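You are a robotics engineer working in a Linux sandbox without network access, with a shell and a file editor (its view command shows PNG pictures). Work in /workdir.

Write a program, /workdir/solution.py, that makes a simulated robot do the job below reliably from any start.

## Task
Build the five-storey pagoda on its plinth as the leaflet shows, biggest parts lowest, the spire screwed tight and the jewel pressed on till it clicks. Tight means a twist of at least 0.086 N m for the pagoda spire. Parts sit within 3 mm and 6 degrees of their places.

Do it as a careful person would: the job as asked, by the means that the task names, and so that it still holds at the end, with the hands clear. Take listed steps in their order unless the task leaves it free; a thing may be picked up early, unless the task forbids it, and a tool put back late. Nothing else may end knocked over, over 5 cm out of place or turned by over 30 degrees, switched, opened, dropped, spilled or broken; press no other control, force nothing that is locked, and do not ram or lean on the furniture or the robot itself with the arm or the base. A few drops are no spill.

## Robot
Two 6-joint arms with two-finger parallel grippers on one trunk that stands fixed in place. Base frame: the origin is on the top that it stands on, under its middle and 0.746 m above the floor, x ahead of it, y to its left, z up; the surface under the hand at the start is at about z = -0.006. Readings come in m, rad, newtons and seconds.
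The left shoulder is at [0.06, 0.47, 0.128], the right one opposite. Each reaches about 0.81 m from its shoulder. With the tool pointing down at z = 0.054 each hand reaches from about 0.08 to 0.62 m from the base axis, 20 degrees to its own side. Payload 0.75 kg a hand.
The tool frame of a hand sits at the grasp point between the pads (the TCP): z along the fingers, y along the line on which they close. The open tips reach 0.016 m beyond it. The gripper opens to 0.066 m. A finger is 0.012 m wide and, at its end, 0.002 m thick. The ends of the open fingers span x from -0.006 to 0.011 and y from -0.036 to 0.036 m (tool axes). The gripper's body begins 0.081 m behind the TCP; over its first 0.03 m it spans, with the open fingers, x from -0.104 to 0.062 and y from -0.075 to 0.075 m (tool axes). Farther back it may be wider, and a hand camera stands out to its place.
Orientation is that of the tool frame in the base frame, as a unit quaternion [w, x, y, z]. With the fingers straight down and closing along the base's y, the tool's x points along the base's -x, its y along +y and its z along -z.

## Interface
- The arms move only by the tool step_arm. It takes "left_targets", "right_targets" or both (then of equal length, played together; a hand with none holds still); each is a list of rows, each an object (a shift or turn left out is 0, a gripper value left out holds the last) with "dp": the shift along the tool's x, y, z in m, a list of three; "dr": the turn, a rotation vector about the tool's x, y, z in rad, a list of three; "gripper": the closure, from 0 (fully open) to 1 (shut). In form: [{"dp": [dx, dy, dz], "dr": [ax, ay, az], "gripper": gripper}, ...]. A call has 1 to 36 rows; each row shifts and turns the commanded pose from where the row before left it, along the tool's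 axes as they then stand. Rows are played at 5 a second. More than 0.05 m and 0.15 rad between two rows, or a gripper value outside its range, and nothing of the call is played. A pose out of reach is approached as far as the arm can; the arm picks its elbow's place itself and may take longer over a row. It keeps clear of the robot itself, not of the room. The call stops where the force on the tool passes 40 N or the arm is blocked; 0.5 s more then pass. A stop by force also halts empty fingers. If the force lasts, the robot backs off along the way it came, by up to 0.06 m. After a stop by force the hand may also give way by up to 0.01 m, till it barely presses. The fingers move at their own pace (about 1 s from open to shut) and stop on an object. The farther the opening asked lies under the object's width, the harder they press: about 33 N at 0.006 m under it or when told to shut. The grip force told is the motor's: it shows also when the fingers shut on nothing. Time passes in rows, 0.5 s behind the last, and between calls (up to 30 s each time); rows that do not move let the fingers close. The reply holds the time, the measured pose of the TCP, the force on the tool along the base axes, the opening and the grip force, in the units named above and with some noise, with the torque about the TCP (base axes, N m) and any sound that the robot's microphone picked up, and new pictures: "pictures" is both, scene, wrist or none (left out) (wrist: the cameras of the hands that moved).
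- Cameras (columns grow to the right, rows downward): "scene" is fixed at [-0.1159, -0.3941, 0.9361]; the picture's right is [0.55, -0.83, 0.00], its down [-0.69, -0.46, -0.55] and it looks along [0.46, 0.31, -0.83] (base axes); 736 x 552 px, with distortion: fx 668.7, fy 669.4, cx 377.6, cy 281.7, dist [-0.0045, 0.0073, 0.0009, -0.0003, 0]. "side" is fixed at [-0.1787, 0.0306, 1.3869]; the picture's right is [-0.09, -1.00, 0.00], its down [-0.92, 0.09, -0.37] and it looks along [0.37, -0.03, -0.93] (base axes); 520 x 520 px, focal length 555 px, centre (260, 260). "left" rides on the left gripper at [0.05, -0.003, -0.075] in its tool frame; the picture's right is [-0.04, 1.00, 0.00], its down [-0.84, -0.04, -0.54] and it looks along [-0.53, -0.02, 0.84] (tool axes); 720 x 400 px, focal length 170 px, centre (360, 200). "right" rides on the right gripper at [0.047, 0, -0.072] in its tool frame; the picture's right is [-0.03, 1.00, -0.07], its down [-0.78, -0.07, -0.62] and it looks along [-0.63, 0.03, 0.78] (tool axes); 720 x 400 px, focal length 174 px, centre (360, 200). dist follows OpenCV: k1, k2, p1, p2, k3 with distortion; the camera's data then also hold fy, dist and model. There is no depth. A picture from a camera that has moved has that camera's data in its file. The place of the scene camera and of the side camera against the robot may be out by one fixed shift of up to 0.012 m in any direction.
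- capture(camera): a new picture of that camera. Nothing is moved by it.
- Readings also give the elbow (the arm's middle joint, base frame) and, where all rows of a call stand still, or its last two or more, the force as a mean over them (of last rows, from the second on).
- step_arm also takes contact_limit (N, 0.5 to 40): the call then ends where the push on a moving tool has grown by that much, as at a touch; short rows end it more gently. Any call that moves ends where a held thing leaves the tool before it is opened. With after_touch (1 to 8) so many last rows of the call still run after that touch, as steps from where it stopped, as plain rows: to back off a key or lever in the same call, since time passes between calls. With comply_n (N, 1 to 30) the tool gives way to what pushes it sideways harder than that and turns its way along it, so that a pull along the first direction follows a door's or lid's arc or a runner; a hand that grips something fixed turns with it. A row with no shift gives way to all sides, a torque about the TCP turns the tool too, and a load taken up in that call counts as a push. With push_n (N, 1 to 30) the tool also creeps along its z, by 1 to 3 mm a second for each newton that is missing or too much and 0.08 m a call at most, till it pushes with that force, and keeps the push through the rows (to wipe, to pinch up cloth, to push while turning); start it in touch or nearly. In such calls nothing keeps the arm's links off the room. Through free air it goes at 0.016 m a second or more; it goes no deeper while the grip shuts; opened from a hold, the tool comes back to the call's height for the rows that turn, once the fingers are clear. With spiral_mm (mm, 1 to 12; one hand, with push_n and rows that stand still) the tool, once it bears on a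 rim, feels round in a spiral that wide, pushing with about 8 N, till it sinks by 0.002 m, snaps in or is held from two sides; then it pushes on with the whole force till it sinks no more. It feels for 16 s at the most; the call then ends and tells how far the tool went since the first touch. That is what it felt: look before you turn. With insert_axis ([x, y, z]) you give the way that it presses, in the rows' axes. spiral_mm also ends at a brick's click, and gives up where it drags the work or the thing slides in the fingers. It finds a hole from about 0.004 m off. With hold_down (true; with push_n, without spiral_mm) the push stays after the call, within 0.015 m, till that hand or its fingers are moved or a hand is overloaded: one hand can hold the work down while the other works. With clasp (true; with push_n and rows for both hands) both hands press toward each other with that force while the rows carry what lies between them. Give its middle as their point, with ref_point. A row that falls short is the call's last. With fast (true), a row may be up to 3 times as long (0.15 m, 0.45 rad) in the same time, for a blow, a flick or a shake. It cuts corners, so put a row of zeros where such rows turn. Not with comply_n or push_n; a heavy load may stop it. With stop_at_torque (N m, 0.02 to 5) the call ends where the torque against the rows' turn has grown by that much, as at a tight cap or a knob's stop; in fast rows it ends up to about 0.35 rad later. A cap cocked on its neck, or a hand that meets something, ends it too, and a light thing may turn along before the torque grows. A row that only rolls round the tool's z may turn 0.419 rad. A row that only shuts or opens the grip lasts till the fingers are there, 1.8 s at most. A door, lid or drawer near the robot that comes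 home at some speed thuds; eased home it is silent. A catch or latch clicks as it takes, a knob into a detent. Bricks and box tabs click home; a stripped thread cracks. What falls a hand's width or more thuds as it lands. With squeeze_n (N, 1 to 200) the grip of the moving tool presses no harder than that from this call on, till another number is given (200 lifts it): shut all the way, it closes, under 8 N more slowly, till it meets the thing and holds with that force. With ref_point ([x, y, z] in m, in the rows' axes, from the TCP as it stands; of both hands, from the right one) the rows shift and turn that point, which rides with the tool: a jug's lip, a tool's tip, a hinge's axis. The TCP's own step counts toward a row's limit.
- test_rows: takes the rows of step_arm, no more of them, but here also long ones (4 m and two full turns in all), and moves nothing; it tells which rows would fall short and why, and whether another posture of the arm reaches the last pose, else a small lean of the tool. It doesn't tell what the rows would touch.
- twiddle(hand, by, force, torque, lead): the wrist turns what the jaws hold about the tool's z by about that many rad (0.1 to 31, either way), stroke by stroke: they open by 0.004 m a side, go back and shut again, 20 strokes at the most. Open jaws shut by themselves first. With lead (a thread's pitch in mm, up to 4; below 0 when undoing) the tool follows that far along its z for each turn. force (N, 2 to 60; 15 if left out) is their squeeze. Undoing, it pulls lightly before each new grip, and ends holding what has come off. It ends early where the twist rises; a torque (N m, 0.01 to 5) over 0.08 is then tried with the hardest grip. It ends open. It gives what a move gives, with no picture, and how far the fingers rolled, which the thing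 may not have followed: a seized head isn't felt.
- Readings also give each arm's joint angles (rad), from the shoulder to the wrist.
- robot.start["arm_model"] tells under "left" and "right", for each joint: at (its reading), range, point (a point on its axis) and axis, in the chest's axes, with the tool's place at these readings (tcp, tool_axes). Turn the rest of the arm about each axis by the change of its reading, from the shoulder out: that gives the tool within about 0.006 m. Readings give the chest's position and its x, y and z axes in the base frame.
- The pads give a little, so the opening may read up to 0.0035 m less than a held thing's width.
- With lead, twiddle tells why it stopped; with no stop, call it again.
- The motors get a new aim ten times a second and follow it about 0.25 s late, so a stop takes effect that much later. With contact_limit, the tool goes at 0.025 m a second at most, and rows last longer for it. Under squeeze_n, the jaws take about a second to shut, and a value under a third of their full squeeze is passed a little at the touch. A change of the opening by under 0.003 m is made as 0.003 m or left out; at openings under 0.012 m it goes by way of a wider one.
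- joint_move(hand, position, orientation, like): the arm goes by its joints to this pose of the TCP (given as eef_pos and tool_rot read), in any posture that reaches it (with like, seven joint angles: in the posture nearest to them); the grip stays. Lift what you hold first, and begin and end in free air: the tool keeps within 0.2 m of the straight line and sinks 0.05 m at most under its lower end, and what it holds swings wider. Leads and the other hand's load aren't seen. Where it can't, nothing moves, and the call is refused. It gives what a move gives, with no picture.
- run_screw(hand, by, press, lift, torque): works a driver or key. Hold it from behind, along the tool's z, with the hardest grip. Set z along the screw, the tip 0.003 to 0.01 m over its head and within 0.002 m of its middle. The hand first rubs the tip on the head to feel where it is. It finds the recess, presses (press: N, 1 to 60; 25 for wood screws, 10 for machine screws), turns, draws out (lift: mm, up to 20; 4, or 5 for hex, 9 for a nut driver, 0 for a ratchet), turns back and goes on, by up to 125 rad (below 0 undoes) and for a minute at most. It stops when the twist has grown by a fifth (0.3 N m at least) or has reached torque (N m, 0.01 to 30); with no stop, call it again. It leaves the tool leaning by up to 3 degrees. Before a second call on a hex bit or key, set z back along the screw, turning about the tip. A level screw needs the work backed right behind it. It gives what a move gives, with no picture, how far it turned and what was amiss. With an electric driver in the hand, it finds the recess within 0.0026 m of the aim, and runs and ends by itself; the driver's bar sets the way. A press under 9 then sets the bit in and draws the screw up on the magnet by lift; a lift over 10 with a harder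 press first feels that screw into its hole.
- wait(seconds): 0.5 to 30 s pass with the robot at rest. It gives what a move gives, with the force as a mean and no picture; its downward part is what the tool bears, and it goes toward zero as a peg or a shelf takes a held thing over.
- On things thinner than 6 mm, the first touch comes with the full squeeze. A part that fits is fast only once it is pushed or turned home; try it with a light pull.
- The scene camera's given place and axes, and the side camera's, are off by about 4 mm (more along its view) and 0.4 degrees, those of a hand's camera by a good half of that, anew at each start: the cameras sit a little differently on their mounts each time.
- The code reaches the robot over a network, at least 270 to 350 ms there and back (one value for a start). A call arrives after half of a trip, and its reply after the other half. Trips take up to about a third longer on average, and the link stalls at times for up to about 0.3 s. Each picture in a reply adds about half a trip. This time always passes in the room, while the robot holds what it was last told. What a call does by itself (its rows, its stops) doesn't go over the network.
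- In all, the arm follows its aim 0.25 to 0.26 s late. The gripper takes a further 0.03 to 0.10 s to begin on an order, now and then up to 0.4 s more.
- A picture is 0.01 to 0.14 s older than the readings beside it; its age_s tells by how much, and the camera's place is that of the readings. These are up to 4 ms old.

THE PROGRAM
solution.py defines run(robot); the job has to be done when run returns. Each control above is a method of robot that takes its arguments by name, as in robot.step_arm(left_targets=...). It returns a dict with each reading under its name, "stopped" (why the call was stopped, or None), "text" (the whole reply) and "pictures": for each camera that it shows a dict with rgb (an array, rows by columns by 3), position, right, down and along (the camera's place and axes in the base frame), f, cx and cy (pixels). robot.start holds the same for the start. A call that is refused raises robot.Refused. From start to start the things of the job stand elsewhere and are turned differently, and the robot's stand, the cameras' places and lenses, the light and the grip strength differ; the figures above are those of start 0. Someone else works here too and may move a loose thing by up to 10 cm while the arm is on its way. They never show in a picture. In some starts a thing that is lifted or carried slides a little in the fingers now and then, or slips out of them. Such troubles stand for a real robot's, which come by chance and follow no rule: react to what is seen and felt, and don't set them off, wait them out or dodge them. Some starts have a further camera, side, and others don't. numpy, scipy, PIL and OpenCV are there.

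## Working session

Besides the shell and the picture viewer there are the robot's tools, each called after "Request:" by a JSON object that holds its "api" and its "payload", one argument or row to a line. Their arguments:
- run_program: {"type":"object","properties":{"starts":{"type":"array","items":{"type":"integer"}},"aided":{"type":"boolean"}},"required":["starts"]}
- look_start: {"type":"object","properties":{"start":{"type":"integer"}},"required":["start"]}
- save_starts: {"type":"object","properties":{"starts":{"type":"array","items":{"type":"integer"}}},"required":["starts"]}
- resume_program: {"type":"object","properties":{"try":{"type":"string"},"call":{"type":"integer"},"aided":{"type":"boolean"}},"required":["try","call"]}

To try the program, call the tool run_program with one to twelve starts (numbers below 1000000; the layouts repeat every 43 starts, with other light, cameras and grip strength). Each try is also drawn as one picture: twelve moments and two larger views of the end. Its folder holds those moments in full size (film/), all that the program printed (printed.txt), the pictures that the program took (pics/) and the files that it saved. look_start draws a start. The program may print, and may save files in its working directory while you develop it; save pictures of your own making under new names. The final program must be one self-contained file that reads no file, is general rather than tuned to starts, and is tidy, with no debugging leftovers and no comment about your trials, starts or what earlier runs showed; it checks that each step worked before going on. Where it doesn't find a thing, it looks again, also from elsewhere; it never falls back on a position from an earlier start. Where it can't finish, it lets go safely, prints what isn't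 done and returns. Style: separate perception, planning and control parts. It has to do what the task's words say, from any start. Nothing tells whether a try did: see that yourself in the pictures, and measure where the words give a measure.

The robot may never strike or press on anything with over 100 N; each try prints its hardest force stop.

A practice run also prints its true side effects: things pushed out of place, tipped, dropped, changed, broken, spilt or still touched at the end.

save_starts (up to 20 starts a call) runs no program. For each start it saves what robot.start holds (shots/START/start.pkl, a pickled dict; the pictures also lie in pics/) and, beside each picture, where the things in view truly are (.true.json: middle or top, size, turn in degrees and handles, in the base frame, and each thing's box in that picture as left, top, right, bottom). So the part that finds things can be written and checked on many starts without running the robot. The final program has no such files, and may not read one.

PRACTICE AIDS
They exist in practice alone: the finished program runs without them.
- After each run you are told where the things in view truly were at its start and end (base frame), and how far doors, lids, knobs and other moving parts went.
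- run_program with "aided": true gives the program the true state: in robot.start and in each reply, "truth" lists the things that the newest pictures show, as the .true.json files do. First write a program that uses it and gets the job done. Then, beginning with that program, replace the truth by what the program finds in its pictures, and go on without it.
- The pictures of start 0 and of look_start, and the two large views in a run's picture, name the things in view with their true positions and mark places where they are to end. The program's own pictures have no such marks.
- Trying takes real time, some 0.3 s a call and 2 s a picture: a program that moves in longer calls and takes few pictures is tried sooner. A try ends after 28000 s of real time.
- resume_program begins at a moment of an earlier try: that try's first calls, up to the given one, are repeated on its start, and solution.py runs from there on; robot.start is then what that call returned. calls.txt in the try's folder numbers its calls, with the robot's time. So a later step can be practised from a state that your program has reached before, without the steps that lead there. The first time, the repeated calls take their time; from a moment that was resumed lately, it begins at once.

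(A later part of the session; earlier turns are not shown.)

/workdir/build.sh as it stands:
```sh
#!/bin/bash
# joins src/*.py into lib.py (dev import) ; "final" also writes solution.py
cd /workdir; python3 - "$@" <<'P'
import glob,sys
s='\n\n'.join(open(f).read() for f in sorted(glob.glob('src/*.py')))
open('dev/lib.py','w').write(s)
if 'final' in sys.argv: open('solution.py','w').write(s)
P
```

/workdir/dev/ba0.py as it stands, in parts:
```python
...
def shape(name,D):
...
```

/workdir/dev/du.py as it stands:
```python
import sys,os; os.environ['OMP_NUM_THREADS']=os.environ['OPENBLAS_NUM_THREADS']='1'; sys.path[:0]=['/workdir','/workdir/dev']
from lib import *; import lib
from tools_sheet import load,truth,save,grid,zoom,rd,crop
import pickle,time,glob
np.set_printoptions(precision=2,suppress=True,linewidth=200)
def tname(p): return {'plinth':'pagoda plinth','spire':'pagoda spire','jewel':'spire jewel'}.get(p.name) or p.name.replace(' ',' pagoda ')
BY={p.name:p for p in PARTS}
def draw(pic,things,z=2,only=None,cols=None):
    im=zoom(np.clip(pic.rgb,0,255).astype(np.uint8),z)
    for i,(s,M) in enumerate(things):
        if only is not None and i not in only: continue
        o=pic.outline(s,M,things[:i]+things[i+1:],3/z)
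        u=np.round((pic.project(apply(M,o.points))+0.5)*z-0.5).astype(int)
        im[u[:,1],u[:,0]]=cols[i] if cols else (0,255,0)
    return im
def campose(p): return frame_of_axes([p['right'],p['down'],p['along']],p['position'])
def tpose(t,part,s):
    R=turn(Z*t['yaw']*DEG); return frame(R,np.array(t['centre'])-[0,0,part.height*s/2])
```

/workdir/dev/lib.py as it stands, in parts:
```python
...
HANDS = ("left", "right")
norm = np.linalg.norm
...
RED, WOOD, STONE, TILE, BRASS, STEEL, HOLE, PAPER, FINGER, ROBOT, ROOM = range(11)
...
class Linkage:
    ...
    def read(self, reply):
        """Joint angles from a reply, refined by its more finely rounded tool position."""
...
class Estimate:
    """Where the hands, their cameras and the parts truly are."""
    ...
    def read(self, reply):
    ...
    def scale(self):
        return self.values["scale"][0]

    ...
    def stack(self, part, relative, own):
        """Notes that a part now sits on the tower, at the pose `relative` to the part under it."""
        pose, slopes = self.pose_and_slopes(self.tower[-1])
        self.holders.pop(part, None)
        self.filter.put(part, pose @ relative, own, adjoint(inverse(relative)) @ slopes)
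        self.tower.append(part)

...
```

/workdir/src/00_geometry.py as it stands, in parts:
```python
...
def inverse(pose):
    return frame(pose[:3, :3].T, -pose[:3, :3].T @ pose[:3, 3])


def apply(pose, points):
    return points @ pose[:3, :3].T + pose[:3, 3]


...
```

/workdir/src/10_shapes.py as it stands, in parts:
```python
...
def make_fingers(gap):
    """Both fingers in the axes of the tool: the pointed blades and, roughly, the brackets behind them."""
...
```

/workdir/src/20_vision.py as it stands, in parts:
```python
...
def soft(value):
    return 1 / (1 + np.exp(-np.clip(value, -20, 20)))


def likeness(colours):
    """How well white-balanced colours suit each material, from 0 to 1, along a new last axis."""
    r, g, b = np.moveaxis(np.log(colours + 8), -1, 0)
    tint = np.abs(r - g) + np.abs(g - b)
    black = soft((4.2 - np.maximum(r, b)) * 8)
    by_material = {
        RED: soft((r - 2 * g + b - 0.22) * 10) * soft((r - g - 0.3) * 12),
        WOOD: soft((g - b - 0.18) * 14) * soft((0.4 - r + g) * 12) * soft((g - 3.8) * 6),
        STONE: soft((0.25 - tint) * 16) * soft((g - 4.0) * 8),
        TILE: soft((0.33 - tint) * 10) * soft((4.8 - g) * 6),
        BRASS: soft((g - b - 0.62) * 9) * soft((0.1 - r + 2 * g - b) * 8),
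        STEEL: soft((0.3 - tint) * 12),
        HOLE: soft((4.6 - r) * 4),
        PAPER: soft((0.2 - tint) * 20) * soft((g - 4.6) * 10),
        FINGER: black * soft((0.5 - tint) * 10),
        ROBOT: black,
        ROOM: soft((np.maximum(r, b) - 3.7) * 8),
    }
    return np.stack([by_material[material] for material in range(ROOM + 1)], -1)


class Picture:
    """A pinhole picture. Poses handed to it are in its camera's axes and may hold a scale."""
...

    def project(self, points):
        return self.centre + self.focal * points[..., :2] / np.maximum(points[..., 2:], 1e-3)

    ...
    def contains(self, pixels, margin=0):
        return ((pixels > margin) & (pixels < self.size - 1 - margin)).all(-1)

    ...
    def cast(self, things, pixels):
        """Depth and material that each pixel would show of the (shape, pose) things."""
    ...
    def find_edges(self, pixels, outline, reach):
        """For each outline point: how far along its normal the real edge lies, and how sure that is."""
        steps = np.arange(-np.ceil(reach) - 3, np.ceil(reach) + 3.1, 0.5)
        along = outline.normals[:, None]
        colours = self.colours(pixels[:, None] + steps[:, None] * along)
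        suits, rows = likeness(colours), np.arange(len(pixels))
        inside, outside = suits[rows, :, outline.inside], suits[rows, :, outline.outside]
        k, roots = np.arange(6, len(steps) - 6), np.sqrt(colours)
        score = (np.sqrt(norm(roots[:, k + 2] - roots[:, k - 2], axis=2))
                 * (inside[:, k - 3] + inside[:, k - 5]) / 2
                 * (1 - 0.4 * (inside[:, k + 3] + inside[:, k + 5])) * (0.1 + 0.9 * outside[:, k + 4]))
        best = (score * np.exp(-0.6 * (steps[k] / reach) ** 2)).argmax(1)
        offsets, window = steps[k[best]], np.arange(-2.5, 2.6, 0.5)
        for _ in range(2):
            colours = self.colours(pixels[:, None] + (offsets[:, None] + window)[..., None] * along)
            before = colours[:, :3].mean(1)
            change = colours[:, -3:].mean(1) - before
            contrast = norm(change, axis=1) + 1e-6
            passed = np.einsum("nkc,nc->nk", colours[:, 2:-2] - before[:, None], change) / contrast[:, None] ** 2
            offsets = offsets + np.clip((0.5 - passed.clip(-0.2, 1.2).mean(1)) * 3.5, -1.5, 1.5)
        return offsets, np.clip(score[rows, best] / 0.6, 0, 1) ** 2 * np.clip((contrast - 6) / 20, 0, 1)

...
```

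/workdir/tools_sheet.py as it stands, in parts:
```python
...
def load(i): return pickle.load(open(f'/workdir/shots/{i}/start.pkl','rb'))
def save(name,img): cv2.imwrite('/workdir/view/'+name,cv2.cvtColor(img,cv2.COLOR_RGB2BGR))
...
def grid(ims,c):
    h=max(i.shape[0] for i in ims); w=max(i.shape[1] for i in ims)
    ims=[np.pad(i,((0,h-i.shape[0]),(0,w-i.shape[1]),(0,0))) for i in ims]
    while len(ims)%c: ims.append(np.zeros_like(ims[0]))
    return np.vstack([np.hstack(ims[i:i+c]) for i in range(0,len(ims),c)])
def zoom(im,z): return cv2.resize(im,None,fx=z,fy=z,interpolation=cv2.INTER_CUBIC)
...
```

View /workdir/view/sheet.png

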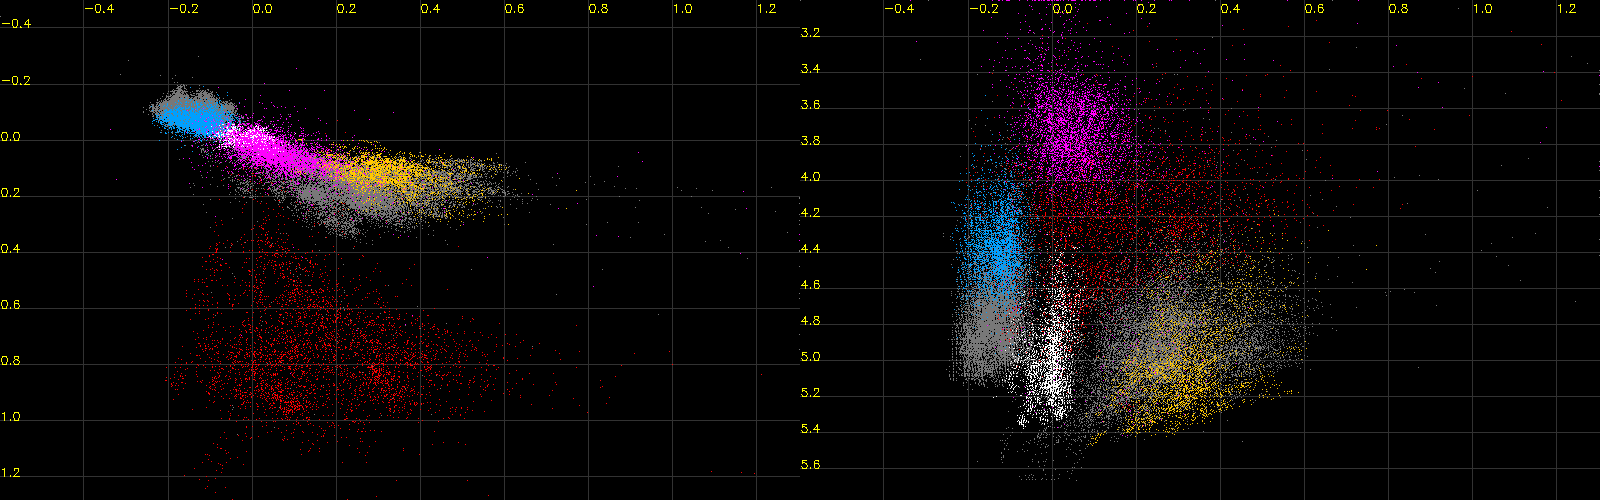

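View /workdir/view/sheet2.png

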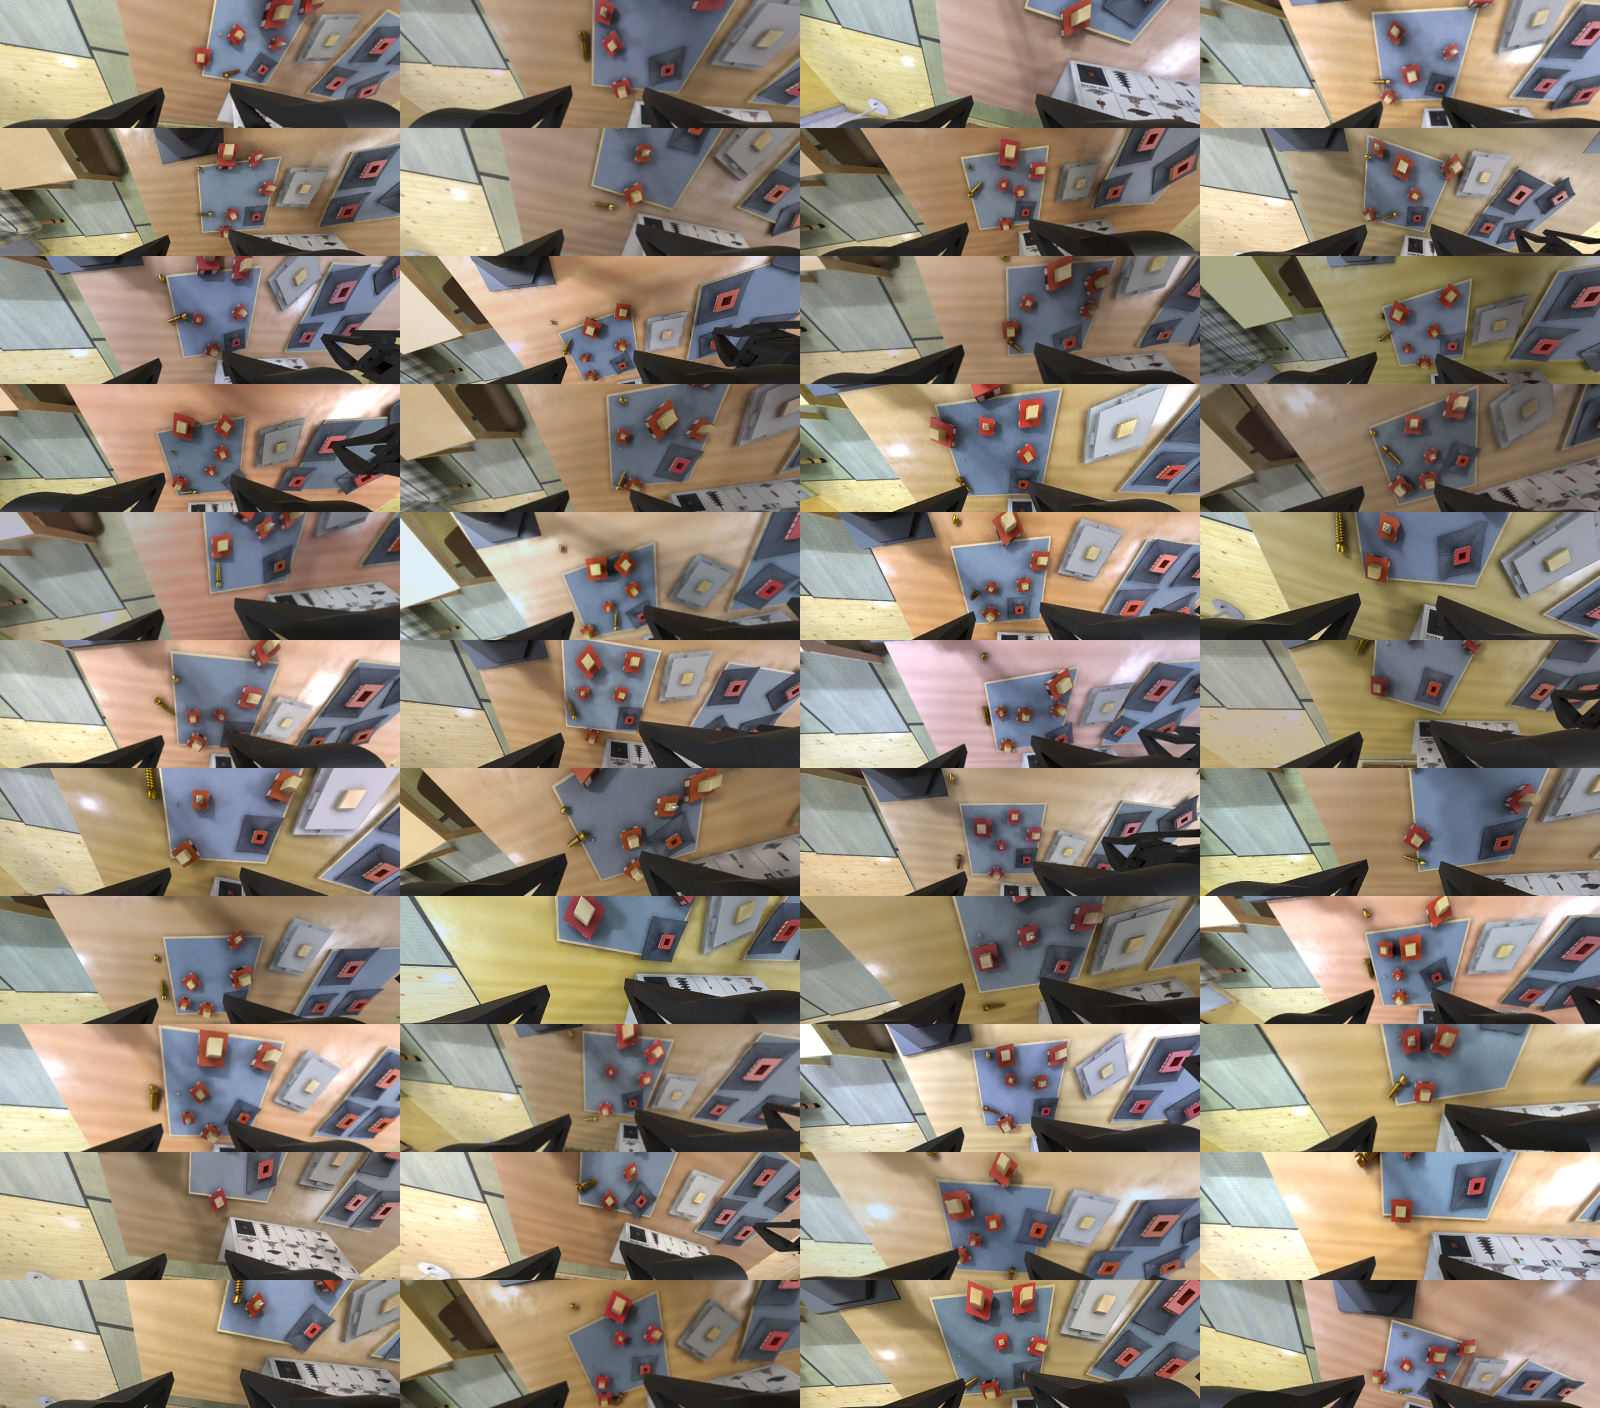

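```bash
cd /workdir && cat > dev/t4.py <<'P'
from du import *
ims=[]
for n,w in (('pagoda spire',60),('spire jewel',24)):
  for d in ('005_start0','007_start1','007_start8','007_start10'):
    Lg=pickle.load(open(f'runs/{d}/log.pkl','rb')); c=[]
    for t,r in Lg:
        T={t['name']:t for t in r.get('truth',[])}
        if 'right' in r['pictures'] and n in T:
            p=r['pictures']['right']; pic=Picture(p); q=apply(inverse(campose(p)),np.array(T[n]['centre'])); u=pic.project(q)
            if pic.contains(u,30) and u[1]<190 and abs(u[0]-360)<120: c.append((norm(q),u,p['rgb']))
    c.sort(key=lambda a:a[0])
    for dist,u,im in c[:3]:
        L=np.log(im+8.); m=cv2.GaussianBlur(((L[...,1]-L[...,2]>0.7)&(L[...,0]-L[...,1]<.45)).astype(np.float32),(0,0),w/3); yy,xx=np.mgrid[:400,:720]; m*=np.hypot(xx-u[0],yy-u[1])<30
        y,x=np.unravel_index(m.argmax(),m.shape); im=np.pad(im,((w,w),(w,w),(0,0)))[y:y+2*w,x:x+2*w]; ims.append(zoom(im,130/w))
save('sheet.png',grid(ims,6))
P
python3 dev/t4.py
```

```text
(no output)
```

View /workdir/view/sheet.png

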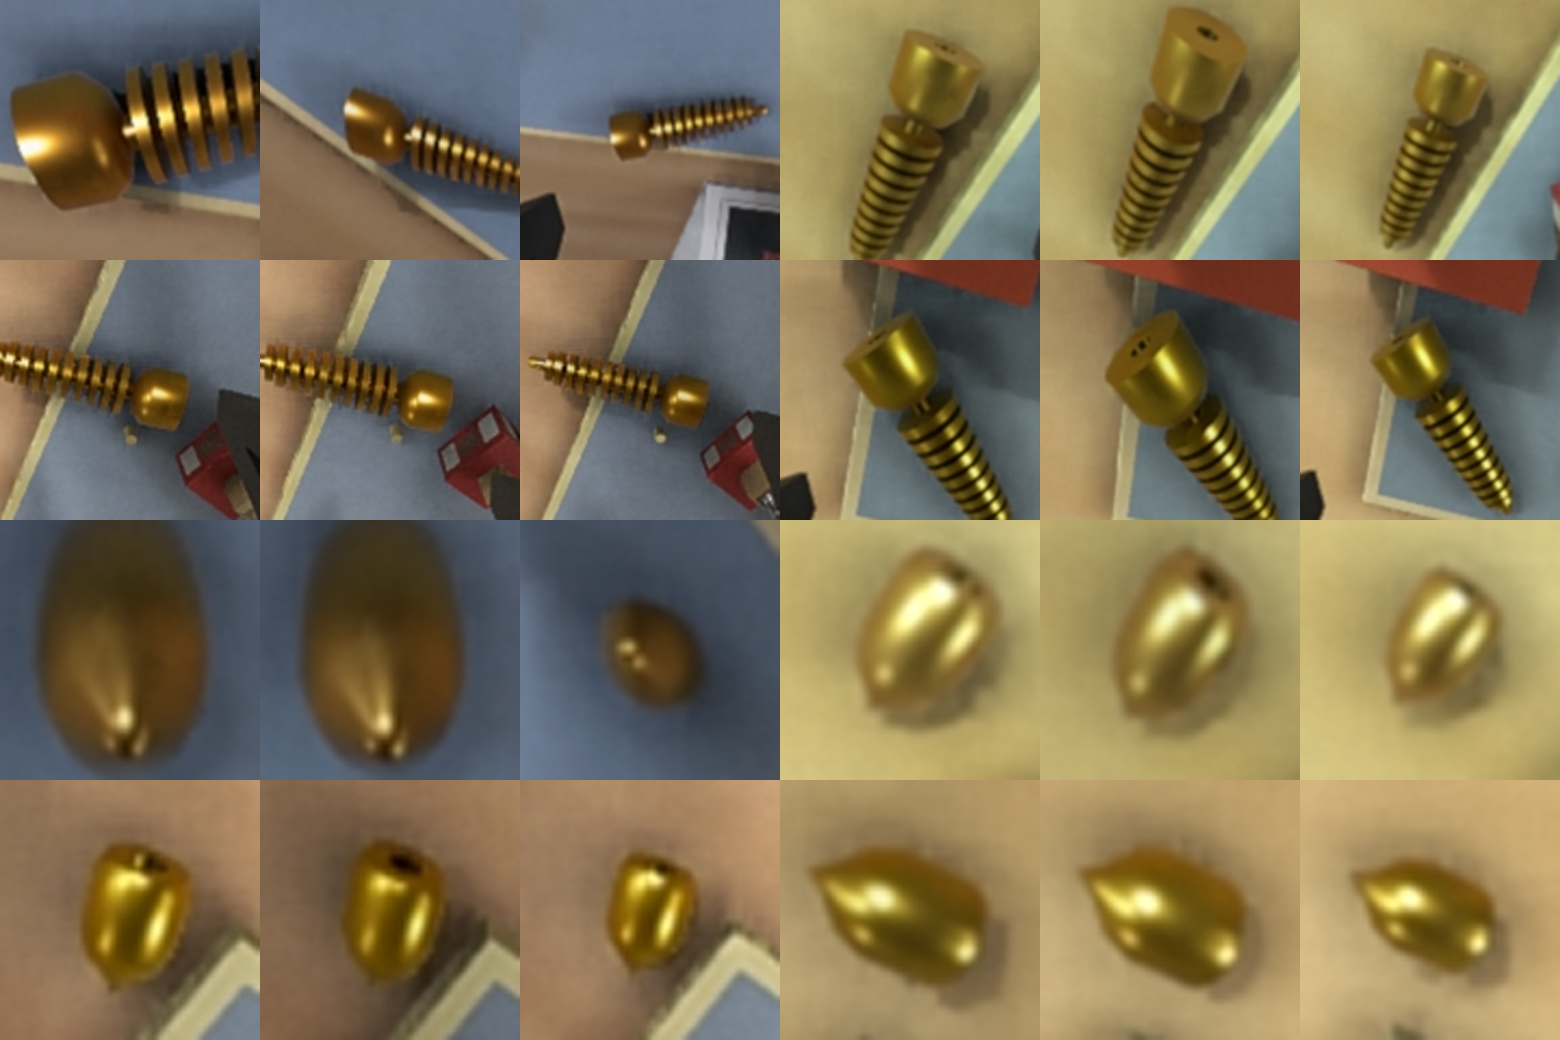

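```bash
cd /workdir && python3 - <<'P'
s=open('src/20_vision.py').read()
a=s.index('def likeness'); b=s.index('    def project(self')
s=s[:a]+'''def warmth_of(colours):
    return np.log(colours + 8) @ np.float32([0.5, 0.5, -1])


def likeness(colours, table_warmth):
    """How well white-balanced colours suit each material, from 0 to 1, along a new last axis."""
    r, g, b = np.moveaxis(np.log(colours + 8), -1, 0)
    tint, warmth = np.abs(r - g) + np.abs(g - b), warmth_of(colours)
    red = soft((r - g - 0.38) * 18) * soft((r - 2 * g + b + 0.05) * 12)
    black = soft((4.4 - np.maximum(r, b)) * 7)
    by_material = {
        RED: red,
        WOOD: soft((warmth - 0.14) * 25) * soft((0.33 - r + g) * 16) * soft((g - 4.1) * 6),
        STONE: soft((0.13 - tint) * 35) * soft((g - 4.2) * 8),
        TILE: soft((0.04 - warmth) * 25) * soft((4.68 - g) * 8),
        BRASS: soft((warmth - max(table_warmth, 0.35) - 0.16) * 18) * (1 - red),
        STEEL: soft((0.25 - tint) * 16),
        HOLE: soft((4.6 - r) * 4),
        PAPER: soft((0.14 - tint) * 35) * soft((g - 4.4) * 10),
        FINGER: black * soft((0.5 - tint) * 10),
        ROBOT: black,
        ROOM: soft((np.maximum(r, b) - 3.7) * 8),
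    }
    return np.stack([by_material[material] for material in range(ROOM + 1)], -1)


class Picture:
    """A pinhole picture. Poses handed to it are in its camera's axes and may hold a scale."""

    def __init__(self, shot, gains=1.0, table_warmth=0.5):
        self.rgb = shot["rgb"].astype(np.float32) * np.float32(gains)
        self.table_warmth = table_warmth
        self.focal = shot["f"]
        self.centre = np.array([shot["cx"], shot["cy"]]) - 0.5
        self.size = np.array(self.rgb.shape[1::-1])

    @functools.cached_property
    def suits(self):
        return likeness(self.rgb, self.table_warmth)

    def suits_at(self, pixels, materials):
        columns, rows = np.moveaxis(np.clip(pixels + 0.5, 0, self.size - 1).astype(int), -1, 0)
        return self.suits[rows, columns, materials]

'''+s[b:]
s=s.replace("suits, rows = likeness(colours), np","suits, rows = likeness(colours, self.table_warmth), np")
open('src/20_vision.py','w').write(s)
P
./build.sh; cat > dev/t5.py <<'P'
from du import *
for d in ('007_start1','007_start8'):
  Lg=pickle.load(open(f'runs/{d}/log.pkl','rb')); E=Estimate(Lg[0][1])
  for h in HANDS:
    o=[]
    for t,r in Lg:
        if h not in r['pictures']: continue
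        E.read(r); pic=Picture(r['pictures'][h]); px=np.mgrid[:400:2,:720:2][::-1].reshape(2,-1).T; rgb=pic.rgb[::2,::2]
        m=pic.cast([(make_fingers(E.gaps[h]),inverse(E.values[h,'mount']))],px)[1].reshape(200,360); f=rgb[cv2.erode((m==FINGER).astype(np.uint8),np.ones((3,3)))>0]; f=f[f.sum(1)<np.percentile(f.sum(1),60)].mean(0)
        L=np.log(rgb+8); t=rgb[(L[...,0]-L[...,2]<(-.02 if d[-1]=='1' else -.08))&(L[...,1]>4.4)]; t=np.median(t,0)
        o.append([f[1],100*np.log(f[0]/f[1]),100*np.log(f[1]/f[2]),t[1],100*np.log(t[0]/t[1]),100*np.log(t[1]/t[2])])
    print(d,h); print(np.array(o).T.round().astype(int))
P
python3 dev/t5.py
```

```text
007_start1 left
[[ 37  32  36  31  34  35  36  31  32  31  29  30  30  36  30]
 [  5   9   6   8   4   6   6  10   7   7   9   8  11  12  14]
 [ 11  15   9  13   7  10   5  14  13  15  15  17  21  27  28]
 [118 104 107 122 121 117 103 119 113 111 146 133 105 193 171]
 [ -7  -6  -5  -9  -9  -6  -6  -8  -6  -7  -5  -8  -5   2   1]
 [-10  -8  -5 -12 -12  -8  -6 -10  -8  -9  -7 -11  -6  -7  -6]]
007_start1 right
[[ 33  44  37  36  38  48  35  37  37  39  44  38  36  36  41  35  36  35  37  38  38  39  42  34  36  45  46]
 [ -6  -5  -3   4  -7  -3  -1  -1  -2  -2  -2  -3  -6  -8  -1  -4  -4  -4  -3  -4  -4  -1  -5  -2  -3  -5  -4]
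 [ 20  13  18  28  14  18  23  20  21  21  18  20  18  16  22  17  18  16  19  18  19  20  16  19  19  16  16]
 [119 138 127 125 141 134 121 132 115 115 145 141 108 112 166 129 121 112 141 126 130 123 124 119 152 129 130]
 [-19 -18 -19 -18 -18 -18 -18 -17 -19 -18 -16 -15 -15 -15 -17 -19 -19 -18 -18 -18 -18 -19 -16 -17 -17 -17 -17]
 [ -2  -1  -2  -2  -3  -3  -2  -2  -1  -3   4   2   3   3   0  -3  -3  -2  -2  -3  -3   2  -1  -1   0  -1   0]]
007_start8 left
[[ 32  31  34  30  30  29  26  26  28  28  27  27  27  24  28]
 [ 13  14  11  16  13  14  14  20  17  18  19  18  21  24  22]
 [ 22  22  13  27  20  19  16  21  26  28  32  31  32  48  42]
 [124 119 128 122 118 128 108 118 106 118 188 184 120 167 178]
 [ -4  -6  -7  -5  -6  -6  -7  -5  -2  -6  -4  -3 -20  -3  -5]
 [ -5  -4  -2  -4  -3  -2  -3  -4  -7  -3  -9  -7  -7  -9  -7]]
007_start8 right
[[ 29  29  28  29  22  31  29  28  33  36  27  28  29  29  30  32  29  26  30  27  31  26  28  25  27  31  31]
 [  9   6   9  12  12   6   9  11   9   9  14  13   9   7  13   7   5  10   8   6   5  13   8  14  11   7   7]
 [ 22  11  21  26  21  13  20  23  20  16  31  34  23  18  32  16  14  15  18  14  12  27  14  26  23  14  13]
 [125 112 122 127 120 114 117 124 103 112  85  87  99 121 125 120 118 125 124 114 126 129 102 112 110 112 114]
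 [ -7  -7  -8  -8  -9  -8  -8  -8  -8  -8  -6  -6  -7  -9  -7  -7  -8  -7  -8  -8  -8  -7  -7  -6  -9  -7  -6]
 [ -8  -9  -9  -8  -9  -8  -9  -8  -7  -8 -13 -12  -6  -6  -7  -7  -8  -8  -8  -8  -8  -7  -7  -6  -6  -6  -6]]
```

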